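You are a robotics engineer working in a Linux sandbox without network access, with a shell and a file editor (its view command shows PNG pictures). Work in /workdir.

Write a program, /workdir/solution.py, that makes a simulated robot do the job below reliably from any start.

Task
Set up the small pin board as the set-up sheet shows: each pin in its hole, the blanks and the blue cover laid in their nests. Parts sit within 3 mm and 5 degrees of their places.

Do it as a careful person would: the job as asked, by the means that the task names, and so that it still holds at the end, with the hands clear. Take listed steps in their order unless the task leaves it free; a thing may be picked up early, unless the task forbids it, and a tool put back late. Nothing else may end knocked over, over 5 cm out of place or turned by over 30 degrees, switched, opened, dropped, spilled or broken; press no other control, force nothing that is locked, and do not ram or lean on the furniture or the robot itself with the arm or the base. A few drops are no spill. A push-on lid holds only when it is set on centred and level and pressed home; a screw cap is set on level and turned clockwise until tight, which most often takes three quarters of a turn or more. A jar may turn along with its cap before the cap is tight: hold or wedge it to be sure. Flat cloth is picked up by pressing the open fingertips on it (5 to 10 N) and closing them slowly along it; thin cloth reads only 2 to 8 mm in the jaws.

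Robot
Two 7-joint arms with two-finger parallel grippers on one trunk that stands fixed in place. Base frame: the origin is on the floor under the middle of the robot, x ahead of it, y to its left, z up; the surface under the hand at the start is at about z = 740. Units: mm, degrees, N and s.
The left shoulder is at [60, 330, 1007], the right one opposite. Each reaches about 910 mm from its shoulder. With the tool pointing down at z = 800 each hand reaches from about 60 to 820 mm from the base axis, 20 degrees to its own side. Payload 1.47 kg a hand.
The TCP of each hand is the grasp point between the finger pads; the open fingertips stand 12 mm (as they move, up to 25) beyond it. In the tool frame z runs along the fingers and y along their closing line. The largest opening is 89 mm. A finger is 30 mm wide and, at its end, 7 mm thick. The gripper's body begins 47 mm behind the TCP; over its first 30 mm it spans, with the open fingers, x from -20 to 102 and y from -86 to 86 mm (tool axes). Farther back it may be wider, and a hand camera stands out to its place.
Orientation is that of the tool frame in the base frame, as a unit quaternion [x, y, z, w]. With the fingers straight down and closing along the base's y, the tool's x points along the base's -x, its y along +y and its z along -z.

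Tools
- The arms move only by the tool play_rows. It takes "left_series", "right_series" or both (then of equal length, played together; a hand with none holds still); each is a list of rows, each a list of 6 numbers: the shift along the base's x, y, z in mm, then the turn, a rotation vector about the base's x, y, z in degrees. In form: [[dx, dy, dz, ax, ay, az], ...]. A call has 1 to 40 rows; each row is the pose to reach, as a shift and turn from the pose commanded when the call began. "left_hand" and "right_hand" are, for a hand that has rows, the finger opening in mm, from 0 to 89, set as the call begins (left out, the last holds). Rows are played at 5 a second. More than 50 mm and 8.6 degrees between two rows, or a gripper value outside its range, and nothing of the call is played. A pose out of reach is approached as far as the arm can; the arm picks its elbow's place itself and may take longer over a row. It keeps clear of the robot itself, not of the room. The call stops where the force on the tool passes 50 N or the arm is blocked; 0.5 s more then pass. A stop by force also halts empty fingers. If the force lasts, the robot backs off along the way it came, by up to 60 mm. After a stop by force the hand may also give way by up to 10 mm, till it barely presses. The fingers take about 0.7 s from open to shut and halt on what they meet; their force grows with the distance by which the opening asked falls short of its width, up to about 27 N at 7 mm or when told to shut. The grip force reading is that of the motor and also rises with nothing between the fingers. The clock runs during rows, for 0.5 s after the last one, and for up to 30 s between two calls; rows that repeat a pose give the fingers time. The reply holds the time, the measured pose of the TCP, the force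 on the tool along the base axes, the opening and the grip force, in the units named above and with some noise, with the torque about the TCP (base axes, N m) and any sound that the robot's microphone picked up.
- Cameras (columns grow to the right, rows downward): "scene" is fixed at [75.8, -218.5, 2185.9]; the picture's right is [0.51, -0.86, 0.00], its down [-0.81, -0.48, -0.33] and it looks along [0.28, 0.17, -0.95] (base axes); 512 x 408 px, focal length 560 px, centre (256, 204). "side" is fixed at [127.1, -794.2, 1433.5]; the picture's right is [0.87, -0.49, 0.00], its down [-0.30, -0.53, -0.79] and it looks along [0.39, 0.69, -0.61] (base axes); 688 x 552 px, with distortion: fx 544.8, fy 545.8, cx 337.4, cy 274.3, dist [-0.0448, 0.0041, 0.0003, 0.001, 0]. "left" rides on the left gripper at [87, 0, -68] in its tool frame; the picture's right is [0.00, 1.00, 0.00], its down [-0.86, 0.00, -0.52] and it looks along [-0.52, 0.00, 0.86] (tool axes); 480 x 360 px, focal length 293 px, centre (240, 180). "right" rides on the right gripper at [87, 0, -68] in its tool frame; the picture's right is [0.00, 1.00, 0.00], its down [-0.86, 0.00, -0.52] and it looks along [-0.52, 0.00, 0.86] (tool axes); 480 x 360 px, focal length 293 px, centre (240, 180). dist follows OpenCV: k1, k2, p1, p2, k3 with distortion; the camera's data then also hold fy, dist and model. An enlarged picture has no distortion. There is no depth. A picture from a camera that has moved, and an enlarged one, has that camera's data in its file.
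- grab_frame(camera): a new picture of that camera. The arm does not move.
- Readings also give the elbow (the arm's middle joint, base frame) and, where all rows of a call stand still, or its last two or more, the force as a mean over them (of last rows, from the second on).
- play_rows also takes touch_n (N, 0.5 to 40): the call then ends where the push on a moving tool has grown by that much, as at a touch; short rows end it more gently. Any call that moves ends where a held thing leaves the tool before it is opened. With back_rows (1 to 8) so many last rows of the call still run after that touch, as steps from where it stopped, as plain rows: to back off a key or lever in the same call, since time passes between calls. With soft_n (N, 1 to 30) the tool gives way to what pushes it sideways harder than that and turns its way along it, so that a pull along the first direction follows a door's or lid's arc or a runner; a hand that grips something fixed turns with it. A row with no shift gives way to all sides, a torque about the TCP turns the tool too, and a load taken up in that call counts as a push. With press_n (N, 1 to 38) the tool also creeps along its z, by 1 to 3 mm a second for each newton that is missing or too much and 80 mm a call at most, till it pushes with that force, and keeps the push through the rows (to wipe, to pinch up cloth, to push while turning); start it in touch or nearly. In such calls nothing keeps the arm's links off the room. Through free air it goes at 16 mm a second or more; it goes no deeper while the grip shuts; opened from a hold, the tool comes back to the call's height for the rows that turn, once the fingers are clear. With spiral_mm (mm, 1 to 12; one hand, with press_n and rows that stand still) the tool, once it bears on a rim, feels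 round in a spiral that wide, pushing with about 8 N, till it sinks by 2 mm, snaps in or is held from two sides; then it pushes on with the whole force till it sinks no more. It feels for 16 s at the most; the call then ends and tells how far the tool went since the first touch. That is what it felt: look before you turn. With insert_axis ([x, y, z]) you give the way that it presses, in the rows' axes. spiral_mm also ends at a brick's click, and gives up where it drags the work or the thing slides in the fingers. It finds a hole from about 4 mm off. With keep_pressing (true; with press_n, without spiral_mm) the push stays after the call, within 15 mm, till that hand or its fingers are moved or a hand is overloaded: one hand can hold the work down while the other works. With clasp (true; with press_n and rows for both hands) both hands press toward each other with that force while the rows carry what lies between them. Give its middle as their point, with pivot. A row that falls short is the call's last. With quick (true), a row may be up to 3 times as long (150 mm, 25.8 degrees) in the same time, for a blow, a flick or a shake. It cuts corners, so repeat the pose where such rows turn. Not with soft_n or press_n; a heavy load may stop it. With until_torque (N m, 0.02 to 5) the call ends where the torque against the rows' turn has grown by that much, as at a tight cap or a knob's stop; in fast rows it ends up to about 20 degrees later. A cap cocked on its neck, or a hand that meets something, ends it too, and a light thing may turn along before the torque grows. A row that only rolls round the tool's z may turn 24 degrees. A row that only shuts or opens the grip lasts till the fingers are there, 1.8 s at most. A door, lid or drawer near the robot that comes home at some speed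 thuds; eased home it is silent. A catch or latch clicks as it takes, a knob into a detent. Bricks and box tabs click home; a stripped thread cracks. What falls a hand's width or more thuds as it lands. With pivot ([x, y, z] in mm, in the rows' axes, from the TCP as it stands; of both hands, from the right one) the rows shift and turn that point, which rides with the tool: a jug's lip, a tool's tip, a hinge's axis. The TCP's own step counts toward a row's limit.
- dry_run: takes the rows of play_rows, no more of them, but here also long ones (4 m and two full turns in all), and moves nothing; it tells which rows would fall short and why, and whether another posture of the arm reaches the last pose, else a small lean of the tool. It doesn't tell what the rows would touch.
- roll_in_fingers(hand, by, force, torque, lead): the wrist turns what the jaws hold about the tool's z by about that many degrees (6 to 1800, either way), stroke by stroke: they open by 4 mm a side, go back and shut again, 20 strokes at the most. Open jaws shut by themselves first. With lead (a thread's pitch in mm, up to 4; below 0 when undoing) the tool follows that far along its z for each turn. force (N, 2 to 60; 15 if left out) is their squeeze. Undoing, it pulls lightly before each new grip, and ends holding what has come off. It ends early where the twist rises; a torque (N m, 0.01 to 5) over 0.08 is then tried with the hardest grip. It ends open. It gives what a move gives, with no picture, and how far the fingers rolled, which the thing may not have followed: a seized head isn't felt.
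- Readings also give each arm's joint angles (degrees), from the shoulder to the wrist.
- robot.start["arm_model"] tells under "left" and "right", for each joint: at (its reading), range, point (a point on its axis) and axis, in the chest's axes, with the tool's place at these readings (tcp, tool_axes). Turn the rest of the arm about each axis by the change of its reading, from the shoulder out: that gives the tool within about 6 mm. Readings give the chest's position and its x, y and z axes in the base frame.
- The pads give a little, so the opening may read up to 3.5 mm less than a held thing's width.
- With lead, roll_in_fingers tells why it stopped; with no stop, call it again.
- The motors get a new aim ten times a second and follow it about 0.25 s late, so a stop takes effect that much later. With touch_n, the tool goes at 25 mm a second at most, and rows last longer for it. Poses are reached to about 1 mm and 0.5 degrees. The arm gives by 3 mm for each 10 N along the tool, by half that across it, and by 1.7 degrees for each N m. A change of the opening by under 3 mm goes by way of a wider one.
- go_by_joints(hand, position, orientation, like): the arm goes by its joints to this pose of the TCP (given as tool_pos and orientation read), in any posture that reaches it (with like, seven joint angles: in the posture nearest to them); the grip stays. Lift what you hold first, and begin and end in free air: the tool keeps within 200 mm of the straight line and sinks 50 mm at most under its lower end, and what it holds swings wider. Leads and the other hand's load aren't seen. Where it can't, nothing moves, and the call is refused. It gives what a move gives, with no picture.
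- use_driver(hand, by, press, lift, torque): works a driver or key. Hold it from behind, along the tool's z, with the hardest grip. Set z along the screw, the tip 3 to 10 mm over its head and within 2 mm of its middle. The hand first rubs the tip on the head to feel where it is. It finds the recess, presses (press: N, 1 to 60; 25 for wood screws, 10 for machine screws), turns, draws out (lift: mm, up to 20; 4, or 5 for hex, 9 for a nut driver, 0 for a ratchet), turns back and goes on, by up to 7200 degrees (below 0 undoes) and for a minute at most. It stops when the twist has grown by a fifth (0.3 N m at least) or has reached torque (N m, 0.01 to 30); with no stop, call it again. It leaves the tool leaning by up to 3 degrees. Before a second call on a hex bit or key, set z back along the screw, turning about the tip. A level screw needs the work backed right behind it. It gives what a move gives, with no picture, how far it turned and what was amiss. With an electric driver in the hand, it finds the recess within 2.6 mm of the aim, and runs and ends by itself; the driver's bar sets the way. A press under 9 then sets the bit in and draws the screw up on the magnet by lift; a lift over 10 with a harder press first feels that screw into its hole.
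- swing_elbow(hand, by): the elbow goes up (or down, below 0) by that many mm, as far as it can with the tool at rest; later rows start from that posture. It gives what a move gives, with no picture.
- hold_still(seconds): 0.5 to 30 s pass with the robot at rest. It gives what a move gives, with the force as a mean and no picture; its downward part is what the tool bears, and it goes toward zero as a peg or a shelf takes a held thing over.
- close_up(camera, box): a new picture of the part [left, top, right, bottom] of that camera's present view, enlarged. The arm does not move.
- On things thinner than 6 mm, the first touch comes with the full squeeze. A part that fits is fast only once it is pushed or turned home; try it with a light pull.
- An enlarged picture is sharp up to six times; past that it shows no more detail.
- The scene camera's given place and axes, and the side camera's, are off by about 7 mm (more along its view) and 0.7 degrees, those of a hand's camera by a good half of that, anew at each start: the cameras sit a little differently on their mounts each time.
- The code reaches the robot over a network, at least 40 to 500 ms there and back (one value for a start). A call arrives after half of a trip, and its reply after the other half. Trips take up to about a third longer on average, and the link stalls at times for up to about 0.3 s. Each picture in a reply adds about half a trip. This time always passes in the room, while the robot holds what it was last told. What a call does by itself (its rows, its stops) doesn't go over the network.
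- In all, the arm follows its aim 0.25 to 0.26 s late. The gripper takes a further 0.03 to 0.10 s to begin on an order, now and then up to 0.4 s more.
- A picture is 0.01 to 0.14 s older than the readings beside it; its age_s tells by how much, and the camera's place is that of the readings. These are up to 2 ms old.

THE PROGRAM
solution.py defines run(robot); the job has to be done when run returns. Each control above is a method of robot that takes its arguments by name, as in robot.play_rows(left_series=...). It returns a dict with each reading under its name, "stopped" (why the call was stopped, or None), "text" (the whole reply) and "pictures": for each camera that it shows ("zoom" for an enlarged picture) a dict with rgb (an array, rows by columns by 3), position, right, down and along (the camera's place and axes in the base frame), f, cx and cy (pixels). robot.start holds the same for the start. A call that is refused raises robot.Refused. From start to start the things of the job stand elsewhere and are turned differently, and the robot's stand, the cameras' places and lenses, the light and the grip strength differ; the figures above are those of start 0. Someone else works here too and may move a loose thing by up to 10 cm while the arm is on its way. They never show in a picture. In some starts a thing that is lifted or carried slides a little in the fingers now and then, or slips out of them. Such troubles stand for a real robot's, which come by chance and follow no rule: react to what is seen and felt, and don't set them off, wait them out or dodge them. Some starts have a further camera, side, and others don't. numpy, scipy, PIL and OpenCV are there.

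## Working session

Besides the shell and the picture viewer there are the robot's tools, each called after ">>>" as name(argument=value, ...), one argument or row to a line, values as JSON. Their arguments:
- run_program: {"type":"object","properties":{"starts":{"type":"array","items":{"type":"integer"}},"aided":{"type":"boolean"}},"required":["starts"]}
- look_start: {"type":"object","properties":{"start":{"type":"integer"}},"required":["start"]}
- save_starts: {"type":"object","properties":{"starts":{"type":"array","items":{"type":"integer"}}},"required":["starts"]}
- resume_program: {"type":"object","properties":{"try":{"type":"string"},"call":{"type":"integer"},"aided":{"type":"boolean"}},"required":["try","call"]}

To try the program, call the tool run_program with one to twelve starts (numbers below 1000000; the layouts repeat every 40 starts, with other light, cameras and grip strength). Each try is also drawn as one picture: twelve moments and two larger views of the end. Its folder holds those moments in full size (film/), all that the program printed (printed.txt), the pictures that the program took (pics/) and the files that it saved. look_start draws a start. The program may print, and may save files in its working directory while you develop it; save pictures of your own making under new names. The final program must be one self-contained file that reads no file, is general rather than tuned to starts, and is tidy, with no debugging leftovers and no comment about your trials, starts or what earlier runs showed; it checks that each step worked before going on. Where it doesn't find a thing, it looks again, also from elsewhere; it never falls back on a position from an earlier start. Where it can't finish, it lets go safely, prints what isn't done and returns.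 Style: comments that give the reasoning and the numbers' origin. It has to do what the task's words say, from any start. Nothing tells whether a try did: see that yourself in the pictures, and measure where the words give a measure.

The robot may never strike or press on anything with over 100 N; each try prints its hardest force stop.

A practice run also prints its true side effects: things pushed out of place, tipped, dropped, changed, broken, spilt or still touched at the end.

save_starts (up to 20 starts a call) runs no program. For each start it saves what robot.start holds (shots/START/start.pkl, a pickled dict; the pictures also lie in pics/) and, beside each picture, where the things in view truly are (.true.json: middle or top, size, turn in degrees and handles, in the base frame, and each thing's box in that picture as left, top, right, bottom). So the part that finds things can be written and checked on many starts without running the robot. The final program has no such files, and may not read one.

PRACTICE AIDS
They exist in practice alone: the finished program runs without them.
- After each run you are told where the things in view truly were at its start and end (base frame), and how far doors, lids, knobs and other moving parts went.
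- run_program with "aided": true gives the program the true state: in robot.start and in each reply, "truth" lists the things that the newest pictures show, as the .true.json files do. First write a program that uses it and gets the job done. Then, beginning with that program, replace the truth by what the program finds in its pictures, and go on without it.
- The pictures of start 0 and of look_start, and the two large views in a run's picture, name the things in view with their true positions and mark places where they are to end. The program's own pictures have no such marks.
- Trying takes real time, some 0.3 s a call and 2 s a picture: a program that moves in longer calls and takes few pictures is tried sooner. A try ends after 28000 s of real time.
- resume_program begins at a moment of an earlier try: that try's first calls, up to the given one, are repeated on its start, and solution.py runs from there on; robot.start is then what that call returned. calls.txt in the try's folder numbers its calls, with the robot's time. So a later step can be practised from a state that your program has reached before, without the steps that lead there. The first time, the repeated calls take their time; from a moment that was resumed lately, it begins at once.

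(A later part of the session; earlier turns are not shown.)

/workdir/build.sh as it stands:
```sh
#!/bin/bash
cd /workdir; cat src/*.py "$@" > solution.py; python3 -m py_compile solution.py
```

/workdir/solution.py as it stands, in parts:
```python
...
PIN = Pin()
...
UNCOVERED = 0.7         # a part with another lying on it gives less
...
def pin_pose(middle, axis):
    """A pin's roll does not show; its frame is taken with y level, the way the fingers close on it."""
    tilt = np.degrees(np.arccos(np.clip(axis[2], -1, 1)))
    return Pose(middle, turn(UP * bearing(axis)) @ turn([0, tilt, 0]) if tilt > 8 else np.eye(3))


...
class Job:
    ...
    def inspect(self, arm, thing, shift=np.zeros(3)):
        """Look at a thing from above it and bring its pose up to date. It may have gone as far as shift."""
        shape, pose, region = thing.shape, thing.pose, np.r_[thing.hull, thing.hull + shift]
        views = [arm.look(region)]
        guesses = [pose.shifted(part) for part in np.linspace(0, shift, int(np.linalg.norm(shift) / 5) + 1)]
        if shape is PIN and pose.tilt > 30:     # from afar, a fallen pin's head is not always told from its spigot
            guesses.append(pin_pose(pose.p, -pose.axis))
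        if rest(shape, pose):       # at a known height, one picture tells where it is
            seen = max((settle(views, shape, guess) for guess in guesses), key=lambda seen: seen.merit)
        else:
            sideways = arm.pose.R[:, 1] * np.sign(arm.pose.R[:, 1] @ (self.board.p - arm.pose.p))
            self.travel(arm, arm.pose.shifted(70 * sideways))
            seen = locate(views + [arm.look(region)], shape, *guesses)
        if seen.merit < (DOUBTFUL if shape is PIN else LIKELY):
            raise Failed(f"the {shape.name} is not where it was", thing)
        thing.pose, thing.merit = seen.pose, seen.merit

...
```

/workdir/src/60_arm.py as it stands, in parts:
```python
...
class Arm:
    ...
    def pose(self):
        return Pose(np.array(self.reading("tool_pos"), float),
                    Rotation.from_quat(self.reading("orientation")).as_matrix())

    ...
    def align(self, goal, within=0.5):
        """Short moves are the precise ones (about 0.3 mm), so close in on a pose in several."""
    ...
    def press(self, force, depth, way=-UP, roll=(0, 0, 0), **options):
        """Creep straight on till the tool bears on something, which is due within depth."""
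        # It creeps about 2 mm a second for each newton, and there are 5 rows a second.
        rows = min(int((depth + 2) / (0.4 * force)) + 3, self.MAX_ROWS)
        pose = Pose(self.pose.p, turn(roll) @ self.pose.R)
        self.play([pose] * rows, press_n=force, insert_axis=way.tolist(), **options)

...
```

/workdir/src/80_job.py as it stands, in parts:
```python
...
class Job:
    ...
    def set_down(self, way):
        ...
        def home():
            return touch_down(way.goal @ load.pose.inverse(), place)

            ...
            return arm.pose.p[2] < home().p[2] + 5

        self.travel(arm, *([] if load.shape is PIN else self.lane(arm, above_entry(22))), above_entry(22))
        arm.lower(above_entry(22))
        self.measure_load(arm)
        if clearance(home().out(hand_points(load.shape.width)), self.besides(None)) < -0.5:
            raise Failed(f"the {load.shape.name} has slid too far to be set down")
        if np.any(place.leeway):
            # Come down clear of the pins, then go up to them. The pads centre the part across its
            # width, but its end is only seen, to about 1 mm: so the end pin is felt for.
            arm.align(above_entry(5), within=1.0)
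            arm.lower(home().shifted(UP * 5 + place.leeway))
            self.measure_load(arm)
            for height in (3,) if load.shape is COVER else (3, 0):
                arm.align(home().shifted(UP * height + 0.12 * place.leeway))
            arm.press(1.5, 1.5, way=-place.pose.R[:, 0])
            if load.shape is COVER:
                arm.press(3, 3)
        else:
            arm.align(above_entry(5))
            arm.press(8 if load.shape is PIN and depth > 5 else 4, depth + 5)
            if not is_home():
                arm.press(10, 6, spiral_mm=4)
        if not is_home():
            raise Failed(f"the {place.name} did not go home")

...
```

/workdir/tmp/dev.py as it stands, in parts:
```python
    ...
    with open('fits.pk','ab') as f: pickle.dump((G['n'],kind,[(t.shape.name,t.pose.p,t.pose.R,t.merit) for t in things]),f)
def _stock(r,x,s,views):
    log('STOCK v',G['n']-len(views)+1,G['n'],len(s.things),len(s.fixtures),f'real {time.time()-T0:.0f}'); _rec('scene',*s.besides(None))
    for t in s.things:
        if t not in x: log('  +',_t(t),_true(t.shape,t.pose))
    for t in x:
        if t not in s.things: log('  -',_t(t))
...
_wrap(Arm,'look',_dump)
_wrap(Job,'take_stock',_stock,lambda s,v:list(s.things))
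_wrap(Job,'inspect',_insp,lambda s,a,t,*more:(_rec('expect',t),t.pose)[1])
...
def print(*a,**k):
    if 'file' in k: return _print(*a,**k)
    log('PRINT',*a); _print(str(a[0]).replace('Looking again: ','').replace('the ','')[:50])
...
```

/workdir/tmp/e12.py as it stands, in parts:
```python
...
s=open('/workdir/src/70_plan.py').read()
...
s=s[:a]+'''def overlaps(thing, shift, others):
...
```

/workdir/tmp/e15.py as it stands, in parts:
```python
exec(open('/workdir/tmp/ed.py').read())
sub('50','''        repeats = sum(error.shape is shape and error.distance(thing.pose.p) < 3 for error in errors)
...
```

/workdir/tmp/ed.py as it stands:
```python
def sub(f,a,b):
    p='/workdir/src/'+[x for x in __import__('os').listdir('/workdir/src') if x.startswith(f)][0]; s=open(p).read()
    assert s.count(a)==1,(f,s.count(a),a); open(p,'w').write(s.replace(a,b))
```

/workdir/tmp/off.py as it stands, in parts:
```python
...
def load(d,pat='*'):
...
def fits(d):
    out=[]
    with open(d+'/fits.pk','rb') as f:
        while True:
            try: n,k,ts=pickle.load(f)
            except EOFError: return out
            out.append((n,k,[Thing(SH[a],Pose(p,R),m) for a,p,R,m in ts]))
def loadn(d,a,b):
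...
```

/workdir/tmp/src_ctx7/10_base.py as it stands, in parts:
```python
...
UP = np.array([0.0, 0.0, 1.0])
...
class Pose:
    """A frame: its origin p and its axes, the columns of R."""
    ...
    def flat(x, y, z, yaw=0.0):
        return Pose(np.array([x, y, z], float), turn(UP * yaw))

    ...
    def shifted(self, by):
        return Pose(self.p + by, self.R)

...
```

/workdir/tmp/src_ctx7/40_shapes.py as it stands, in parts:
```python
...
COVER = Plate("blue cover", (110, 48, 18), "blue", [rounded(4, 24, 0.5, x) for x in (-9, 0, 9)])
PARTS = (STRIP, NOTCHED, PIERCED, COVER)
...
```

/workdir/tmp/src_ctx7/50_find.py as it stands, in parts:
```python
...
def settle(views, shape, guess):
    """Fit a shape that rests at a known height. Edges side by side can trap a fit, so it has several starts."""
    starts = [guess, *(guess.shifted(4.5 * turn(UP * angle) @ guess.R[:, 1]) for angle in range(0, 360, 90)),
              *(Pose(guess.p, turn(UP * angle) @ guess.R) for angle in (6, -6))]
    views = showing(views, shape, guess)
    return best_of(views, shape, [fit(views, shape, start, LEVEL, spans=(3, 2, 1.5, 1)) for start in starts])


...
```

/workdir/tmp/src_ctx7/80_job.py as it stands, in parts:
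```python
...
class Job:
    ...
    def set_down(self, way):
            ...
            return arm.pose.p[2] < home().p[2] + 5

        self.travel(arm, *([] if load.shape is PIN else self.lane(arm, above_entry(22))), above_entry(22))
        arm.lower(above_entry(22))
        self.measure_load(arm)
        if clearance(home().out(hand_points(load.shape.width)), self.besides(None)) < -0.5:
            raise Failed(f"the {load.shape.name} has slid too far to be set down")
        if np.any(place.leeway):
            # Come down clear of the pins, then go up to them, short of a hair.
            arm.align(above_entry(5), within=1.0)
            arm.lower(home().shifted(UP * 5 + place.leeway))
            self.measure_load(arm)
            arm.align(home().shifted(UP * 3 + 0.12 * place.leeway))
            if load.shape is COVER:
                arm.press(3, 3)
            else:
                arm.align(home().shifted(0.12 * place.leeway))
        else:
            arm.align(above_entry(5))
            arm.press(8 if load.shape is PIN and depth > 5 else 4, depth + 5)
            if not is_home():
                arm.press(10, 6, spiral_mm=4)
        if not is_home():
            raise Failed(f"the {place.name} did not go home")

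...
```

```bash
cd /workdir && sed -i "s/def _stock(r,x,s,views):/def _stock(r,x,s,views,**k):/; s/lambda s,v:list(s.things)/lambda s,v,**k:list(s.things)/" tmp/dev.py; for s in 61 77 65 46; do echo == $s; grep -B1 -A1 "'press_n': 1.5" runs/029_start$s/log.txt | cut -c1-84 | grep -v "^--"; done; grep -A2 -m3 "press_n.: 1.5" runs/029_start61/calls.txt | cut -c1-300
```

```text
== 61
609    . r 2 {} [538.9 -58.  785.2] op 47.5 F [-0.2 -0.1 -0.9] J [  2.  34.  30. 108
611    . r 8 {'press_n': 1.5} [539.4 -56.2 784.8] op 47.5 F [ 0.4 -2.7  0. ] J [  2.
612    . r 3 {'right_hand': 58.0} [538.9 -55.4 784.7] op 58.4 F [-0.1 -0.4 -0.2] J [
671    . r 2 {} [538.9 -59.2 786.6] op 47.6 F [ 0.7 -0.2 -0.5] J [ 10.  31.  22. 109
673    . r 8 {'press_n': 1.5} [538.7 -56.9 786.5] op 47.6 F [ 1.6 -3.1  0. ] J [ 10.
675    . r 3 {'right_hand': 58.0} [538.5 -55.8 786.6] op 58.3 F [-0.2  0.1 -0.4] J [
705    . r 2 {} [ 538.7 -243.4  785.2] op 47.8 F [-0.6  0.1  0. ] J [ -3.  20.  13. 
708    . r 8 {'press_n': 1.5} [ 538.9 -240.9  785.4] op 47.8 F [ 0.3 -2.7  0.4] J [ 
709    . r 3 {'right_hand': 58.0} [ 538.6 -239.7  785.3] op 58.5 F [ 0.4  0.5 -0.6] 
784    . r 2 {} [ 538.4 -242.2  787. ] op 47.5 F [ 0.9  0.1 -0.5] J [ -4.  20.  15. 
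786    . r 8 {'press_n': 1.5} [ 539.  -240.4  787. ] op 47.5 F [-0.1 -2.6  0.5] J [ 
787    . r 3 {'right_hand': 58.0} [ 538.8 -239.4  787. ] op 58.4 F [-0.3 -0.2 -0.2] 
890    . l 2 {} [410.8 -53.5 790. ] op 48.2 F [ 0.9 -0.2  0.3] J [  2.  35.  49. 115
892    . l 8 {'press_n': 1.5} [410.2 -51.6 790.6] op 48.2 F [-0.9 -2.2  0.1] J [  2.
894    . l 7 {'press_n': 3} [410.6 -52.1 786.1] op 48.2 F [ 0.7 -2.5  3. ] J [  2.  
== 77
688    . r 2 {} [489.  -57.9 784.5] op 47.6 F [-0.3 -0.2 -0.7] J [  7.  25.  26. 119
690    . r 8 {'press_n': 1.5} [489.6 -57.  784. ] op 47.6 F [ 0.1 -1.6 -1. ] J [  7.
692    . r 3 {'right_hand': 58.0} [489.1 -56.1 784. ] op 58.4 F [-0.2 -0.3 -0.2] J [
737    . r 2 {} [489.1 -58.3 786.9] op 47.4 F [-0.1 -0.1 -0.4] J [  8.  25.  25. 119
740    . r 8 {'press_n': 1.5} [489.2 -56.6 786.5] op 47.4 F [-1.  -2.   0.4] J [  8.
742    . r 3 {'right_hand': 58.0} [488.7 -55.8 786.6] op 58.5 F [ 0.8 -0.1  0.6] J [
785    . r 2 {} [ 489.  -242.8  784.1] op 48.0 F [-1.1 -0.2 -0.1] J [ -6.  13.  18. 
787    . r 8 {'press_n': 1.5} [ 488.8 -241.3  784.2] op 48.0 F [-0.1 -1.4 -0.1] J [ 
789    . r 3 {'right_hand': 58.0} [ 488.9 -240.1  784.3] op 58.5 F [0.  0.2 0.9] J [
836    . r 2 {} [ 489.3 -242.6  786.9] op 47.5 F [-0.5 -0.3  0.5] J [ -7.  13.  18. 
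839    . r 8 {'press_n': 1.5} [ 489.1 -240.7  786.6] op 47.5 F [-0.2 -2.3  0.8] J [ 
841    . r 3 {'right_hand': 58.0} [ 489.1 -240.6  786.6] op 58.5 F [ 1.2 -0.6  0.8] 
966    . l 2 {} [360.9 -53.8 790.1] op 47.8 F [ 0.1 -0.5 -0.7] J [ 25.  21.  27. 124
968    . l 8 {'press_n': 1.5} [360.8 -51.6 790.3] op 47.8 F [ 0.4 -3.3  0.2] J [ 25.
970    . l 7 {'press_n': 3} [360.5 -51.8 786.5] op 47.8 F [ 0.1 -3.2  2.1] J [ 25.  
== 65
686    . r 2 {} [539.1  41.9 784.6] op 47.7 F [0.8 0.1 0. ] J [ 10.  45.  35.  92. -
689    . r 8 {'press_n': 1.5} [539.2  43.9 784.4] op 47.7 F [-0.2 -2.9 -0.1] J [ 10.
690    . r 3 {'right_hand': 58.0} [539.   45.  784.6] op 58.4 F [ 0.  -0.1  0.3] J [
732    . r 2 {} [539.   41.5 787.5] op 47.6 F [-0.3 -0.4  0. ] J [ 12.  44.  33.  92
734    . r 8 {'press_n': 1.5} [539.   43.5 787.1] op 47.6 F [ 0.9 -2.1 -0.1] J [ 12.
735    . r 3 {'right_hand': 58.0} [538.5  44.4 787.8] op 58.7 F [ 0.1  0.6 -0.4] J [
790    . r 2 {} [ 538.6 -142.3  785. ] op 47.8 F [ 1.6 -0.2 -0.3] J [ -8.  28.  31. 
792    . r 8 {'press_n': 1.5} [ 539.3 -140.2  784.8] op 47.8 F [ 0.1 -1.6  0.6] J [ 
794    . r 3 {'right_hand': 58.0} [ 539.2 -139.8  784.9] op 58.4 F [-0.9  0.   0.8] 
853    . r 2 {} [ 538.6 -142.8  786.5] op 47.7 F [-0.3  0.4  0.1] J [ -1.  26.  23. 
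855    . r 8 {'press_n': 1.5} [ 538.8 -141.2  786.7] op 47.7 F [-0.9 -2.6  0.2] J [ 
857    . r 3 {'right_hand': 58.0} [ 538.7 -140.4  786.7] op 58.4 F [0.5 0.1 0.1] J [
963    . l 2 {} [410.5  45.1 788.9] op 47.9 F [-0.1 -0.5 -0.8] J [ 14.  16.  25. 132
965    . l 8 {'press_n': 1.5} [410.2  47.3 789.9] op 47.9 F [ 0.2 -3.1 -0.2] J [ 13.
967    . l 7 {'press_n': 3} [410.8  46.9 785.4] op 47.9 F [ 0.4 -3.3 -0.6] J [ 14.  
== 46
590    . r 2 {} [589.   -7.4 784.1] op 47.5 F [ 0.2 -0.9 -0.6] J [-11.  62.  62.  86
592    . r 8 {'press_n': 1.5} [589.2  -6.2 784.1] op 47.5 F [ 0.4 -1.5  0.6] J [-10.
594    . r 3 {'right_hand': 58.0} [589.1  -5.9 784.2] op 58.6 F [0.  0.  0.2] J [-10
637    . r 2 {} [588.9  -8.2 786.7] op 47.9 F [ 0.8  0.5 -0.1] J [-10.  61.  61.  85
640    . r 8 {'press_n': 1.5} [589.2  -5.6 786.5] op 47.9 F [ 1.  -2.1  0.6] J [-10.
641    . r 3 {'right_hand': 58.0} [589.1  -4.5 786.9] op 58.3 F [-0.3 -0.1 -0.2] J [
675    . r 2 {} [ 588.6 -192.5  784.3] op 47.6 F [ 0.4  0.7 -0.7] J [-40.  53.  65. 
678    . r 8 {'press_n': 1.5} [ 588.6 -191.4  784.1] op 47.6 F [-1.1 -1.7  0.8] J [-
679    . r 3 {'right_hand': 58.0} [ 588.6 -191.4  784.1] op 58.3 F [0.2 0.4 0.2] J [
716    . r 2 {} [ 588.4 -192.2  786.8] op 47.4 F [-0.1 -0.6 -0.6] J [-39.  52.  64. 
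718    . r 8 {'press_n': 1.5} [ 588.6 -190.7  786.7] op 47.4 F [-0.5 -1.3  0.3] J [-
720    . r 3 {'right_hand': 58.0} [ 588.6 -190.3  786.8] op 58.3 F [0.8 0.1 0.9] J [
808    . l 2 {} [460.8  -3.9 788.4] op 47.9 F [ 0.1 -0.5  0.1] J [ 18.  26.  23. 116
810    . l 8 {'press_n': 1.5} [461.   -1.9 788.5] op 47.9 F [ 0.4 -3.2 -0.4] J [ 18.
813    . l 7 {'press_n': 3} [460.8  -2.3 784.9] op 47.9 F [ 0.4 -1.5  3.7] J [ 18.  
```

```bash
cd /workdir && awk '/MOVE strip/{f=1} f' runs/029_start44/log.txt | cut -c1-130 | grep -v "DRY" | grep -v "hand': 0.0} \[.* 10[0-9][0-9]\.[ 0-9]\]" | head -100
```

```text
552 MOVE strip blank [ 522.  -447.6  762. ] tilt 0 yaw 72 m 0.96 -> strip blank right cost 2.3 op 66 tilts 0 0 camz 0.0
556    . r 19 {'right_hand': 80.0} [ 521.8 -447.9  844.6] op 80.3 F [-0.5  0.5  0.2] J [-21.  11.   7. 125.  -2.  44. -85.] el 128
556  inspect v 57 strip blank [ 521.6 -447.5  762. ] tilt 0 yaw 72 m 0.98 moved [-0.4  0.1  0. ] err [-0.4  0.5  1. ] tilt 0/0
558    . r 2 {'right_hand': 66.0} [ 521.7 -448.2  844.8] op 65.9 F [ 0.  -0.2  0.2] J [-21.  11.   7. 125.  -2.  44. -85.] el 1283
559    . r 3 {'touch_n': 6} [ 521.7 -447.2  820.8] op 65.9 F [0.5 0.3 0.2] J [-21.  14.   7. 126.  -2.  40. -85.] el 1281 
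561    . r 3 {'touch_n': 6} [ 520.4 -447.4  798.6] op 65.9 F [0.3 0.1 0.7] J [-21.  16.   7. 127.  -3.  37. -84.] el 1272 
562    . r 3 {'touch_n': 6} [ 522.5 -446.6  777.7] op 65.9 F [-0.4  0.   1.5] J [-20.  19.   6. 127.  -4.  34. -83.] el 1266 
564    . r 2 {} [ 521.  -447.5  777.2] op 65.9 F [-0.2 -0.5 -0.2] J [-20.  19.   6. 127.  -4.  34. -83.] el 1265 
565    . r 3 {'right_hand': 0.0} [ 521.5 -447.2  777.3] op 47.5 F [-0.3 -0.1 -0.1] J [-21.  19.   6. 127.  -3.  33. -84.] el 1266 
567    . r 6 {} [ 522.  -447.6  844.9] op 47.5 F [-1.1  0.  -0.4] J [-21.  11.   7. 125.  -2.  44. -85.] el 1283 
575    . r 36 {} [585.7 -59.  849.2] op 47.5 F [ 0.5  0.7 -0.3] J [ 11.  32.  20.  96. -13.  55. -54.] el 1230 
575  held v 58 m 0.82 slid [-0.2 -0.2  0.5] [ 0.4 -0.3  0. ] err [-0.4  0.8  0.6] tilt 0/1
577    . r 2 {} [585.1 -59.8 831.9] op 47.5 F [ 0.4 -0.5 -0.2] J [ 10.  33.  20.  97. -13.  52. -54.] el 1229 
578    . r 3 {'touch_n': 6} [586.9 -60.8 810.8] op 47.5 F [ 0.3  1.1 -0.7] J [ 11.  35.  19.  97. -14.  50. -54.] el 1220 
580    . r 3 {'touch_n': 6} [584.4 -60.8 789. ] op 47.5 F [0.2 0.3 0.1] J [ 11.  36.  19.  99. -15.  47. -53.] el 1214 
580  held v 59 m 0.84 slid [ 0.   0.  -0.1] [0.3 0.1 0. ] err [-0.6  0.1  0.5] tilt 0/1
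581    . r 2 {} [588.4 -58.4 788.4] op 47.5 F [-0.3 -0.1 -0.6] J [ 12.  37.  18.  97. -15.  47. -53.] el 1212 
582    . r 2 {} [588.7 -58.4 787.5] op 47.5 F [ 0.  -0.9 -0.5] J [ 11.  37.  18.  98. -15.  46. -53.] el 1208 
583    . r 2 {} [588.6 -57.9 784.6] op 47.5 F [-0.3 -0.1 -0.4] J [ 12.  38.  18.  97. -16.  47. -53.] el 1207 
586    . r 8 {'press_n': 1.5} [588.4 -55.  784.3] op 47.5 F [ 0.7 -1.2  0.8] J [ 12.  38.  18.  97. -16.  47. -52.] el 1208 
587    . r 3 {'right_hand': 58.0} [588.4 -54.9 784.2] op 58.4 F [ 0.2 -0.2  0.1] J [ 12.  38.  18.  97. -16.  47. -52.] el 1208 
589    . r 5 {} [588.9 -54.8 844.7] op 58.4 F [ 0.   0.5 -0.5] J [ 11.  32.  20.  95. -14.  54. -54.] el 1228 
590    . r 2 {} [588.1 -55.  844.6] op 58.4 F [ 0.   0.4 -0.5] J [ 11.  32.  20.  95. -14.  54. -54.] el 1229 
592    . r 3 {'right_hand': 80.0} [588.1 -55.  844.6] op 80.3 F [-0.4  0.   0. ] J [ 11.  32.  20.  95. -14.  54. -54.] el 1229 
592  inspect v 60 strip blank [588.5 -57.7 762. ] tilt 0 yaw -90 m 0.91 moved [-0.6  0.3  0. ] err [-0.5  0.3  1. ] tilt 0/0
592 MOVE strip blank [ 370.  -398.3  762. ] tilt 0 yaw 72 m 0.97 -> second strip blank right cost 3.0 op 66 tilts 0 0 camz 0.0
596    . r 13 {'right_hand': 80.0} [ 370.4 -397.8  844.4] op 80.3 F [0.1 0.2 0.2] J [-15. -18.   3. 157.   2.  40. -86.] el 1302 
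596  inspect v 61 strip blank [ 369.4 -398.3  762. ] tilt 0 yaw 72 m 0.98 moved [-0.6 -0.   0. ] err [-0.6  0.7  1. ] tilt 0/0
598    . r 2 {'right_hand': 66.0} [ 369.6 -399.7  844.7] op 66.3 F [0.5 0.1 0.4] J [-15. -18.   3. 157.   1.  41. -86.] el 1304 
599    . r 3 {'touch_n': 6} [ 368.9 -397.5  821.1] op 66.3 F [ 0.7 -0.6  0. ] J [-15. -14.   3. 159.   1.  35. -85.] el 1303 
601    . r 3 {'touch_n': 6} [ 369.7 -398.7  799.3] op 66.3 F [0.7 0.2 0.4] J [-15. -10.   3. 160.   1.  30. -85.] el 1306 
602    . r 3 {'touch_n': 6} [ 368.8 -398.1  776.8] op 66.3 F [ 0.2 -0.4 -0.2] J [-15.  -5.   2. 160.   1.  25. -85.] el 1306 
604    . r 3 {'right_hand': 0.0} [ 368.8 -398.1  777.1] op 47.5 F [-0.4 -0.3  0.3] J [-15.  -5.   3. 160.   1.  25. -85.] el 1306 
606    . r 6 {} [ 370.5 -398.5  846.1] op 47.5 F [ 0.2 -0.3 -0.7] J [-14. -18.   2. 157.   1.  41. -86.] el 1303 
614    . r 38 {} [568.8 -59.6 846.5] op 47.5 F [0.4 0.3 0.1] J [ 15.  28.  15. 100.  -9.  53. -56.] el 1243 
616    . r 3 {} [586.  -60.5 847.9] op 47.5 F [ 0.2 -0.1 -0.4] J [ 15.  31.  15.  96.  -9.  54. -57.] el 1232 
616  held v 62 m 0.81 slid [-0.2 -0.3  5. ] [ 0.3 -0.3  0.2] err [-0.3  0.3  0.8] tilt 0/3
617    . r 2 {} [585.7 -59.6 837.3] op 47.5 F [ 0.3  0.3 -1.1] J [ 15.  32.  14.  96.  -9.  53. -57.] el 1231 
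619    . r 3 {'touch_n': 6} [585.7 -61.8 813.4] op 47.5 F [-0.2 -0.9  0.2] J [ 15.  33.  14.  98. -10.  49. -56.] el 1224 
620    . r 3 {'touch_n': 6} [587.3 -59.  792.5] op 47.5 F [-0.1  0.2 -0.5] J [ 16.  36.  14.  98. -11.  47. -56.] el 1216 
620  held v 63 m 0.81 slid [-0.1  0.  -0.1] [0.3 0.1 0. ] err [ 0.1 -0.2  0.5] tilt 0/3
622    . r 2 {} [587.3 -59.1 789.2] op 47.5 F [-1.2 -1.6  0. ] J [ 16.  36.  14.  98. -11.  47. -56.] el 1213 
623    . r 2 {} [588.8 -57.7 790.2] op 47.5 F [-0.4  0.9 -0.6] J [ 16.  37.  13.  97. -11.  47. -56.] el 1210 
624    . r 2 {} [588.4 -58.2 786.4] op 47.5 F [-0.7 -0.4  0.2] J [ 16.  37.  14.  98. -12.  46. -56.] el 1212 
625    . r 2 {} [588.9 -57.7 786.5] op 47.5 F [-0.1 -1.1 -0.1] J [ 16.  37.  13.  97. -11.  47. -56.] el 1208 
628    . r 8 {'press_n': 1.5} [577.9 -52.4 790.6] op 20.0 F [-23.8  -4.   15.4] J [ 16.  36.  14.  98. -11.  47. -55.] el 1214 
628 FAIL in transfer the strip blank slipped out of the fingers
628 FAIL in advance the strip blank slipped out of the fingers
628 PRINT Looking again: the strip blank slipped out of the fingers
630    . r 3 {'right_hand': 30.0} [578.4 -52.3 790.1] op 30.0 F [0. 0. 0.] J [ 16.  36.  14.  98. -11.  47. -56.] el 1214 
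632    . r 6 {} [589.5 -58.3 840.6] op 30.0 F [ 0.4  0.2 -0.4] J [ 15.  32.  15.  96. -10.  53. -57.] el 1229 
637    . r 23 {} [ 365.1 -585.8 1055.9] op 30.0 F [0.1 0.  0. ] J [-23. -16. -15. 118.  -4.  77.   4.] el 1303 
638    . r 0 {'hand': 'right'} [ 366.2 -587.4 1056.9] op 30.0 F [-0.1  0.   0.3] J [-38. -15.  -1. 118.  -0.  77.   0.] el 1303 
662    . r 11 {} [ 367.7 -587.2 1055.6] op 0.0 F [-0.4  1.1  1.2] J [-27. -15. -11. 118.  -3.  77.   3.] el 1302 
663    . r 0 {'hand': 'right'} [ 366.1 -586.9 1056.8] op 0.0 F [ 0.4 -0.1 -0.3] J [-38. -15.  -2. 118.  -1.  78.   0.] el 1300 
682 STOCK v 64 79 17 9 real 1012
682   + strip blank [567.8 -63.5 762. ] tilt 0 yaw 94 m 0.55 err [-0.2 -0.5  1. ] tilt 0/0
682   + strip blank [579.  -58.5 762. ] tilt 0 yaw 80 m 0.52 err [ 1.  -0.5 -1. ] tilt 0/0
682   - strip blank [588.5 -57.7 762. ] tilt 0 yaw -90 m 0.22
713    . l 5 {} [ 365.1  586.8 1057.9] op 0.1 F [ 1.3  0.2 -0.3] J [-21. -17. -17. 118.  -5.  78.   4.] el 1300 
715    . l 0 {'hand': 'left'} [ 366.3  587.  1056.9] op 0.1 F [-0.5  0.3  0.1] J [-39. -16.  -1. 118.  -0.  77.   0.] el 1302 
715 SHOVE strip blank [567.8 -63.5 762. ] tilt 0 yaw 94 m 0.55 right [22.7  6.4  0. ]
719    . r 19 {'right_hand': 80.0} [568.  -64.4 846.8] op 80.6 F [-1.   0.9  1. ] J [  1.  30.  31. 101. -19.  54.  40.] el 1237 
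719  inspect v 80 strip blank [567.7 -63.1 762. ] tilt 0 yaw 93 m 0.58 moved [-0.1  0.4  0. ] err [-0.3 -0.1  1. ] tilt 0/0
721    . r 2 {'right_hand': 0.0} [567.9 -62.7 844.7] op 0.0 F [ 0.9 -0.2  1. ] J [  2.  31.  31. 100. -19.  54.  40.] el 1234 
722    . r 1 {'touch_n': 6} [568.1 -62.6 838.6] op 0.0 F [-0.7  0.7  1.1] J [  2.  32.  30. 101. -19.  53.  40.] el 1234 
724    . r 3 {'touch_n': 6} [566.4 -62.8 817.1] op 0.0 F [0.9 0.1 0.2] J [  2.  33.  29. 102. -20.  50.  42.] el 1230 
725    . r 3 {'touch_n': 6} [567.5 -63.2 794.5] op 0.0 F [-0.2 -1.  -0.1] J [  3.  36.  28. 102. -22.  48.  42.] el 1217 
728    . r 8 {'press_n': 5} [568.2 -62.7 788.1] op 0.0 F [-1.  -1.3  5.4] J [  4.  36.  28. 102. -22.  47.  42.] el 1217 
730    . r 8 {'press_n': 5, 'touch_n': 12} [590.5 -56.1 788.2] op 0.0 F [-2.8 -1.7  3.3] J [  5.  40.  27.  95. -22.  50.  41.] el
732    . r 5 {} [591.2 -56.9 841.1] op 0.0 F [ 0.5  0.2 -0.2] J [  4.  35.  28.  94. -19.  56.  39.] el 1216 
733    . r 2 {} [590.1 -57.  848.4] op 0.0 F [ 0.4  0.  -0.8] J [  4.  34.  29.  94. -19.  57.  39.] el 1225 
735    . r 3 {'right_hand': 80.0} [590.1 -56.9 848.3] op 79.9 F [0.2 0.2 0.1] J [  4.  34.  29.  94. -19.  57.  39.] el 1225 
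735  inspect v 81 strip blank [567.9 -63.  762. ] tilt 0 yaw 93 m 0.59 moved [0.2 0.1 0. ] err [-0.1  0.   1. ] tilt 0/0
735 SHOVE strip blank [567.9 -63.  762. ] tilt 0 yaw 93 m 0.59 right [22.6  5.9  0. ]
736    . r 2 {'right_hand': 80.0} [567.1 -62.7 846.1] op 79.9 F [-0.7 -0.5 -1.2] J [  3.  30.  29. 101. -18.  54.  39.] el 1235 
736  inspect v 82 strip blank [568.4 -62.9 762. ] tilt 0 yaw 93 m 0.62 moved [0.5 0.1 0. ] err [0.4 0.1 1. ] tilt 0/0
738    . r 2 {'right_hand': 0.0} [568.5 -63.1 845.1] op 0.1 F [-0.3 -0.1 -0.6] J [  3.  31.  29. 100. -18.  54.  39.] el 1234 
739    . r 1 {'touch_n': 6} [568.6 -61.7 839.6] op 0.1 F [-0.2 -0.6  0. ] J [  3.  31.  29. 100. -18.  53.  40.] el 1232 
740    . r 3 {'touch_n': 6} [568.4 -63.1 816.9] op 0.1 F [ 0.3  0.7 -0.2] J [  4.  33.  28. 102. -20.  50.  41.] el 1230 
742    . r 3 {'touch_n': 6} [567.3 -62.6 794.7] op 0.1 F [ 0.8 -0.4 -0.4] J [  4.  35.  27. 102. -21.  48.  41.] el 1218 
743    . r 2 {} [569.6 -62.9 795.2] op 0.1 F [0.9 0.  0.1] J [  4.  36.  27. 102. -21.  48.  41.] el 1218 
744    . r 2 {} [569.6 -63.  795.2] op 0.1 F [-0.9 -0.4  0.1] J [  4.  36.  27. 102. -21.  48.  41.] el 1218 
745    . r 2 {} [567.8 -62.7 795.4] op 0.1 F [0.1 0.2 0. ] J [  4.  35.  27. 102. -21.  47.  41.] el 1221 
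746    . r 2 {} [568.6 -63.4 793.9] op 0.1 F [ 0.4 -0.1  0.1] J [  4.  36.  27. 102. -21.  48.  41.] el 1218 
748    . r 2 {} [567.8 -62.5 794.3] op 0.1 F [ 0.5 -0.7  0.2] J [  4.  35.  27. 102. -21.  48.  41.] el 1220 
749    . r 2 {} [568.5 -63.7 794.7] op 0.1 F [-0.5  0.6  0.5] J [  4.  35.  27. 102. -20.  47.  40.] el 1218 
750    . r 2 {} [567.9 -62.8 794.7] op 0.1 F [-1.  -0.6 -0.5] J [  4.  35.  27. 102. -21.  47.  41.] el 1223 
752    . r 8 {'press_n': 5} [568.7 -62.4 788. ] op 0.1 F [-2.3 -1.3  5.7] J [  5.  36.  26. 102. -21.  46.  41.] el 1218 
754    . r 8 {'press_n': 5, 'touch_n': 12} [590.4 -56.7 788.2] op 0.1 F [-1.5 -1.1  3.9] J [  6.  40.  26.  96. -21.  49.  40.] el
756    . r 5 {} [590.8 -57.3 841.9] op 0.1 F [ 0.  -0.2  0. ] J [  5.  35.  27.  94. -18.  55.  39.] el 1220 
757    . r 2 {} [590.  -56.5 848.9] op 0.1 F [0.7 0.3 1. ] J [  5.  34.  27.  94. -18.  56.  38.] el 1225 
759    . r 3 {'right_hand': 80.0} [590.2 -56.5 849. ] op 79.7 F [-0.3  0.3 -0.9] J [  5.  34.  27.  94. -18.  56.  38.] el 1225 
759  inspect v 83 strip blank [568.  -63.1 762. ] tilt 0 yaw 93 m 0.60 moved [-0.4 -0.2  0. ] err [-0.  -0.1  1. ] tilt 0/0
759 FAIL in advance no way found to place the strip blank
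759 PRINT Looking again: no way found to place the strip blank
763    . r 3 {'right_hand': 89.0} [590.2 -56.6 849. ] op 88.6 F [1.  0.4 0.2] J [  5.  34.  27.  94. -18.  56.  38.] el 1225 
764    . r 2 {} [590.2 -56.6 849. ] op 88.6 F [-0.2 -0.8  0.4] J [  5.  34.  27.  94. -18.  56.  38.] el 1225 
769    . r 21 {} [ 365.1 -588.3 1057.8] op 88.6 F [ 0.3 -0.2  0.7] J [-36. -15.  -3. 118.  -1.  78.   0.] el 1302 
770    . r 0 {'hand': 'right'} [ 366.  -587.  1057.4] op 88.6 F [-0.1 -0.4 -0.1] J [-36. -15.  -3. 118.  -1.  78.   1.] el 1302 
```

```bash
cd /workdir && for d in runs/029_start*; do echo -n "${d##*start} "; grep "inspect.*cover.* 778" $d/log.txt | tail -1 | cut -c1-120; echo; done | grep cover; for s in 61 77; do awk '/second strip blank/{f=1} f' runs/029_start$s/log.txt | grep -E "inspect|SHOVE|MOVE|press_n.: 5" | cut -c1-150; done
```

```text
46 819  inspect v 79 blue cover [460.9  -2.8 778. ] tilt 0 yaw -90 m 0.87 moved [-0.3  0.3  0. ] 
49 1202  inspect v 125 blue cover [360.8  47.5 778. ] tilt 0 yaw -90 m 0.87 moved [-0.2  0.7  0. ] 
61 900  inspect v 88 blue cover [410.7 -52.8 778. ] tilt 0 yaw -90 m 0.89 moved [-0.4  0.4  0. ] 
63 937  inspect v 99 blue cover [461.3  97.1 778. ] tilt 0 yaw -90 m 0.85 moved [0.2 0.4 0. ] 
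65 973  inspect v 103 blue cover [410.6  47.  778. ] tilt 0 yaw -90 m 0.90 moved [-0.7  0.3  0. ] 
67 889  inspect v 85 blue cover [510.4  -2.8 778. ] tilt 0 yaw -90 m 0.86 moved [-0.7  0.3  0. ] 
70 978  inspect v 81 blue cover [ 460.8 -102.6  778. ] tilt 0 yaw -90 m 0.86 moved [-0.3  0.6  0. ] 
72 903  inspect v 79 blue cover [361.   -3.1 778. ] tilt 0 yaw -90 m 0.88 moved [0.1 0.1 0. ] 
73 813  inspect v 79 blue cover [ 460.4 -102.9  778. ] tilt 0 yaw -90 m 0.88 moved [-0.6  0.3  0. ] 
76 893  inspect v 84 blue cover [ 511.  -102.9  778. ] tilt 0 yaw -90 m 0.85 moved [-0.1  0.2  0. ] 
77 977  inspect v 81 blue cover [360.2 -52.9 778. ] tilt 0 yaw -90 m 0.90 moved [-0.9  0.4  0. ] 
640 MOVE strip blank [ 470.7 -519.1  762. ] tilt 0 yaw 70 m 0.90 -> second strip blank right cost 3.7 op 66 tilts 0 0 camz 0.0
644  inspect v 66 strip blank [ 471.3 -519.2  762. ] tilt 0 yaw 70 m 0.96 moved [ 0.6 -0.1  0. ] err [ 0.3 -0.2  1. ] tilt 0/0
679  inspect v 69 strip blank [539.2 -59.6 764. ] tilt 0 yaw -90 m 0.55 moved [ 0.  -1.4  0. ] err [-0.8  0.4  3. ] tilt 0/0
679 MOVE notched blank [ 395.9 -491.3  762. ] tilt 0 yaw -110 m 0.94 -> notched blank right cost 1.9 op 66 tilts 0 0 camz 0.0
683  inspect v 70 notched blank [ 396.  -491.4  762. ] tilt 0 yaw -110 m 0.94 moved [ 0.1 -0.1  0. ] err [-0.   0.6  1. ] tilt 0/0
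713  inspect v 73 notched blank [ 538.2 -245.4  762. ] tilt 0 yaw -91 m 0.85 moved [-1.  -3.2  0. ] err [0.2 0.6 1. ] tilt 0/0
713 SHOVE notched blank [ 538.2 -245.4  762. ] tilt 0 yaw -91 m 0.85 right [2.4 4.1 0. ]
718  inspect v 74 notched blank [ 538.3 -245.7  762. ] tilt 0 yaw -91 m 0.72 moved [ 0.1 -0.3  0. ] err [0.3 0.3 1. ] tilt 0/0
727    . r 8 {'press_n': 5} [ 538.8 -245.7  786.3] op 0.0 F [-0.2  0.3  3.9] J [  6.  20.   4. 125.  -2.  36.  12.] el 1264 
728    . r 2 {'press_n': 5, 'touch_n': 12} [ 541.1 -243.6  786.4] op 0.0 F [-1.5 -1.7  5.9] J [  7.  20.   4. 124.  -2.  36.  12.] el 1267 
732  inspect v 75 notched blank [ 539.7 -244.9  762. ] tilt 0 yaw -90 m 0.70 moved [1.5 0.8 0. ] err [0.7 0.1 1. ] tilt 0/0
732 SHOVE notched blank [ 539.7 -244.9  762. ] tilt 0 yaw -90 m 0.70 right [0.8 3.6 0. ]
734  inspect v 76 notched blank [ 540. -245.  762.] tilt 0 yaw -90 m 0.71 moved [ 0.3 -0.1  0. ] err [1. 0. 1.] tilt 0/0
746    . r 8 {'press_n': 5} [ 540.3 -244.9  786.3] op 0.3 F [-1.6 -0.4  4.2] J [  7.  20.   4. 124.  -2.  36.  12.] el 1265 
747    . r 2 {'press_n': 5, 'touch_n': 12} [ 541.5 -242.7  786. ] op 0.3 F [-1.2 -1.9  5.4] J [  7.  20.   4. 124.  -3.  36.  12.] el 1262 
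752  inspect v 77 notched blank [ 539.8 -243.7  762. ] tilt 0 yaw -90 m 0.73 moved [-0.3  1.2  0. ] err [-0.2  0.3  1. ] tilt 0/0
752 MOVE notched blank [ 546.1 -547.   762. ] tilt 0 yaw -110 m 0.81 -> second notched blank right cost 3.2 op 66 tilts 0 0 camz 0.0
756  inspect v 78 notched blank [ 546.3 -546.5  762. ] tilt 0 yaw -110 m 0.94 moved [0.2 0.5 0. ] err [0.3 0.5 1. ] tilt 0/0
791  inspect v 81 notched blank [ 539.1 -243.5  764. ] tilt 0 yaw -91 m 0.51 moved [-0.1 -1.4  0. ] err [0.1 0.5 3. ] tilt 0/0
799 MOVE pierced blank [584.8 118.4 762. ] tilt 0 yaw 66 m 0.85 -> pierced blank left cost 0.8 op 66 tilts 0 0 camz 0.0
803  inspect v 82 pierced blank [584.5 118.4 762. ] tilt 0 yaw 65 m 0.94 moved [-0.4  0.   0. ] err [-0.5  0.4  1. ] tilt 0/0
850  inspect v 84 pierced blank [ 412.  -230.4  762. ] tilt 0 yaw -90 m 0.82 moved [ 0.9 -0.3  0. ] err [ 0.  -0.4  1. ] tilt 0/0
850 MOVE blue cover [510.1 307.4 758. ] tilt 0 yaw 2 m 0.88 -> blue cover left cost 1.1 op 66 tilts 0 0 camz 0.0
856  inspect v 85 blue cover [510.3 307.4 758. ] tilt 0 yaw 2 m 0.95 moved [0.2 0.  0. ] 
900  inspect v 88 blue cover [410.7 -52.8 778. ] tilt 0 yaw -90 m 0.89 moved [-0.4  0.4  0. ] 
697 MOVE strip blank [ 291.3 -472.1  762. ] tilt 0 yaw 76 m 0.94 -> second strip blank right cost 3.7 op 66 tilts 0 0 camz 0.0
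702  inspect v 61 strip blank [ 291.1 -472.2  762. ] tilt 0 yaw 76 m 0.96 moved [-0.3 -0.1  0. ] err [ 0.1 -0.2  1. ] tilt 0/0
746  inspect v 64 strip blank [488.5 -59.  764. ] tilt 0 yaw -90 m 0.61 moved [-0.7 -0.7  0. ] err [-0.5  0.   3. ] tilt 0/0
746 MOVE notched blank [ 369.1 -491.1  762. ] tilt 0 yaw -104 m 0.95 -> notched blank right cost 2.0 op 66 tilts 0 0 camz 0.0
752  inspect v 65 notched blank [ 368.1 -491.6  762. ] tilt 0 yaw -104 m 0.93 moved [-1.  -0.5  0. ] err [-0.9 -0.6  1. ] tilt 0/0
794  inspect v 68 notched blank [ 489.  -242.1  762. ] tilt 0 yaw -90 m 0.87 moved [-0.2  0.1  0. ] err [-0.  -0.1  1. ] tilt 0/0
794 MOVE notched blank [ 524.  -529.1  762. ] tilt 0 yaw -104 m 0.75 -> second notched blank right cost 3.0 op 66 tilts 0 0 camz 0.0
799  inspect v 69 notched blank [ 524.1 -529.6  762. ] tilt 0 yaw -104 m 0.93 moved [ 0.1 -0.5  0. ] err [ 0.1 -0.6  1. ] tilt 0/0
846  inspect v 72 notched blank [ 488.5 -248.7  764. ] tilt 0 yaw -90 m 0.83 moved [-0.6 -6.4  0. ] err [-0.5 -0.7  1. ] tilt 0/0
846 SHOVE notched blank [ 488.5 -248.7  764. ] tilt 0 yaw -90 m 0.83 right [2.  7.3 0. ]
851  inspect v 73 notched blank [ 488.6 -247.8  764. ] tilt 0 yaw -90 m 0.59 moved [0.1 0.9 0. ] err [-0.4  0.2  1. ] tilt 0/0
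861    . r 8 {'press_n': 5} [ 489.6 -248.   788. ] op 0.0 F [-1.1  0.1  3.8] J [ -3.  12.  14. 136.  -5.  32.  15.] el 1284 
862    . r 3 {'press_n': 5, 'touch_n': 12} [ 490.5 -241.2  787.9] op 0.0 F [-0.8 -1.2  4. ] J [ -2.  13.  14. 135.  -6.  33.  16.] el 1281 
868  inspect v 74 notched blank [ 489.3 -242.3  764. ] tilt 0 yaw -90 m 0.66 moved [0.7 5.5 0. ] err [ 0.3 -0.3  1. ] tilt 0/0
875 MOVE pierced blank [532.2 220.1 762. ] tilt 0 yaw 96 m 0.85 -> pierced blank left cost 0.4 op 66 tilts 0 0 camz 0.0
880  inspect v 75 pierced blank [532.5 218.9 762. ] tilt 0 yaw 96 m 0.93 moved [ 0.3 -1.2  0. ] err [ 0.5 -1.1  1. ] tilt 0/0
930  inspect v 77 pierced blank [ 360.9 -230.8  762. ] tilt 0 yaw -90 m 0.84 moved [-0.2 -0.6  0. ] err [-0.1  0.2  1. ] tilt 0/0
930 MOVE blue cover [450.2 152.3 758. ] tilt 0 yaw 93 m 0.60 -> blue cover left cost 0.6 op 66 tilts 0 0 camz 0.0
937  inspect v 78 blue cover [450.1 152.2 758. ] tilt 0 yaw 92 m 0.96 moved [-0.2 -0.1  0. ] 
977  inspect v 81 blue cover [360.2 -52.9 778. ] tilt 0 yaw -90 m 0.90 moved [-0.9  0.4  0. ] 
```

```bash
cd /workdir && python3 - <<'E'
exec(open('/workdir/tmp/ed.py').read())
sub('80','''            # Come down clear of the pins, then go up to them. The pads centre the part across its
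            # width, but its end is only seen, to about 1 mm: so the end pin is felt for.
''','''            # Come down clear of the pins, then go up to them, short of a hair.
''')
sub('80','''            for height in (3,) if load.shape is COVER else (3, 0):
                arm.align(home().shifted(UP * height + 0.12 * place.leeway))
            arm.press(1.5, 1.5, way=-place.pose.R[:, 0])
            if load.shape is COVER:
                arm.press(3, 3)
''','''            arm.align(home().shifted(UP * 3 + 0.12 * place.leeway))
            if load.shape is COVER:     # its far end is out of the picture, so the pin there is felt for
                arm.press(1.5, 1.5, way=-place.pose.R[:, 0])
                arm.press(3, 3)
            else:                       # let go while pressed to a pin, a blank would spring back
                arm.align(home().shifted(0.12 * place.leeway))
''')
E
cat > tmp/w5.py <<'E'
exec(open('/workdir/tmp/off.py').read())
np.set_printoptions(precision=1,floatmode='fixed',sign=' ')
ms=[]
for d in sorted(glob.glob('/workdir/runs/02[689]_start*')):
    F=fits(d)
    for (n0,k0,T0),(n,k,T) in zip(F,F[1:]):
        if k0=='expect' and k=='inspect' and T[0].shape in PARTS and n==n0+1:
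            v=loadn(d,n,n); t=T[0]; e=T0[0].pose; t0=time.time()
            w=max((settle(v,t.shape,e@Pose.flat(x,y,0)) for x,y in product((-20,-10,0,10,20),(-10,0,10))),key=lambda s:s.merit)
            ms.append((t.merit,abs(t.pose.p[2]-764)<.1))
            if np.linalg.norm(w.pose.p-t.pose.p)>1 or t.merit<.7:
                tr=sorted([np.array(x['centre']) for x in v[0].truth if t.shape.name in x['name']],key=lambda c:np.linalg.norm(c-t.pose.p))
                print(d[-11:],n,t.shape.name[:5],t.pose.p,f'{t.merit:.2f} ->',w.pose.p[:2],f'{w.merit:.2f} true',*[c for c in tr if np.linalg.norm(c-t.pose.p)<50],f'{time.time()-t0:.1f}s')
ms=np.array(ms); print(len(ms),np.percentile(ms[ms[:,1]>0,0],[5,25,50,75]).round(2)*100)
E
python3 tmp/w5.py
```

```text
26_start104 131 strip [ 424.7 -449.3  762.0] 0.66 -> [ 424.7 -449.3] 0.66 true [ 426.0 -449.0  764.0] 0.9s
026_start42 76 strip [589.7 -57.3 762.0] 0.74 -> [589.7 -52.6] 0.36 true [590.0 -57.0 761.0] 1.0s
026_start58 158 notch [ 638.5 -242.7  762.0] 0.70 -> [ 638.5 -242.7] 0.70 true [ 638.0 -243.0  761.0] [ 639.0 -243.0  763.0] 0.9s
029_start44 80 strip [567.7 -63.1 762.0] 0.58 -> [567.7 -63.1] 0.58 true [568.0 -63.0 761.0] [578.0 -58.0 763.0] 0.7s
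029_start44 81 strip [567.9 -63.0 762.0] 0.59 -> [567.9 -63.0] 0.59 true [568.0 -63.0 761.0] [589.0 -58.0 763.0] 0.7s
029_start44 82 strip [568.4 -62.9 762.0] 0.62 -> [568.4 -62.9] 0.62 true [568.0 -63.0 761.0] [589.0 -58.0 763.0] 0.8s
029_start44 83 strip [568.0 -63.1 762.0] 0.60 -> [568.0 -63.1] 0.60 true [568.0 -63.0 761.0] [589.0 -58.0 763.0] 0.7s
029_start49 109 strip [ 488.2   35.9  764.0] 0.69 -> [ 488.2   35.9] 0.69 true [ 489.0   36.0  763.0] [ 489.0   41.0  761.0] 0.7s
029_start61 69 strip [539.2 -59.6 764.0] 0.55 -> [538.9 -67.5] 0.86 true [540.0 -60.0 761.0] [539.0 -68.0 763.0] 0.9s
029_start61 81 notch [ 539.1 -243.5  764.0] 0.51 -> [ 538.6 -252.8] 0.74 true [ 539.0 -244.0  761.0] [ 538.0 -253.0  763.0] 0.9s
029_start65 95 notch [ 538.4 -149.3  764.0] 0.69 -> [ 538.4 -149.3] 0.69 true [ 538.0 -149.0  763.0] [ 539.0 -145.0  761.0] 0.9s
029_start65 96 notch [ 539.3 -141.8  764.0] 0.64 -> [ 539.3 -141.8] 0.64 true [ 539.0 -142.0  763.0] [ 539.0 -145.0  761.0] 0.9s
029_start67 65 strip [639.3 -16.2 764.0] 0.67 -> [639.3 -16.2] 0.67 true [639.0 -17.0 763.0] [639.0  -9.0 761.0] 0.9s
029_start67 72 notch [ 639.8 -192.5  762.0] 0.69 -> [ 639.9 -192.5] 0.69 true [ 639.0 -193.0  761.0] 0.9s
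029_start67 77 notch [ 639.0 -197.4  764.0] 0.70 -> [ 639.0 -197.4] 0.70 true [ 638.0 -198.0  763.0] [ 639.0 -193.0  761.0] 0.9s
029_start76 76 notch [ 638.3 -295.4  764.0] 0.61 -> [ 638.3 -295.4] 0.61 true [ 638.0 -295.0  763.0] [ 639.0 -293.0  761.0] 0.9s
029_start76 77 notch [ 639.7 -292.6  764.0] 0.62 -> [ 639.7 -292.5] 0.62 true [ 639.0 -292.0  763.0] [ 639.0 -293.0  761.0] 0.9s
029_start77 64 strip [488.5 -59.0 764.0] 0.61 -> [488.3 -69.7] 0.91 true [489.0 -59.0 761.0] [489.0 -70.0 763.0] 1.0s
029_start77 73 notch [ 488.6 -247.8  764.0] 0.59 -> [ 488.6 -247.8] 0.59 true [ 489.0 -248.0  763.0] [ 489.0 -243.0  761.0] 0.9s
029_start77 74 notch [ 489.3 -242.3  764.0] 0.66 -> [ 489.4 -242.4] 0.65 true [ 489.0 -242.0  763.0] [ 489.0 -243.0  761.0] 0.9s
428 [ 61.0  77.0  85.0  89.0]
```

```bash
cd /workdir && python3 - <<'E'
exec(open('/workdir/tmp/ed.py').read())
sub('80','''            guesses.append(pin_pose(pose.p, -pose.axis))
''','''            guesses.append(pin_pose(pose.p, -pose.axis))
        if shape is not PIN and thing.merit > UNCOVERED:        # had it slid, the blank beneath would pass for it
            guesses += [pose @ Pose.flat(x, y, 0) for x, y in product(range(-20, 21, 10), (-10, 0, 10))]
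''')
E
./build.sh tmp/dev.py; grep -n "_stock\|take_stock" solution.py
```

```text
1422:        self.take_stock(views)
1428:        self.take_stock([view for arm in self.arms for view in self.tour(arm, variant)])
1430:    def take_stock(self, views, within=3.0):
1671:        self.take_stock(views, within=1.8)      # two pixels from this height
1748:def _stock(r,x,s,views,**k):
1760:_wrap(Job,'take_stock',_stock,lambda s,v,**k:list(s.things))
```

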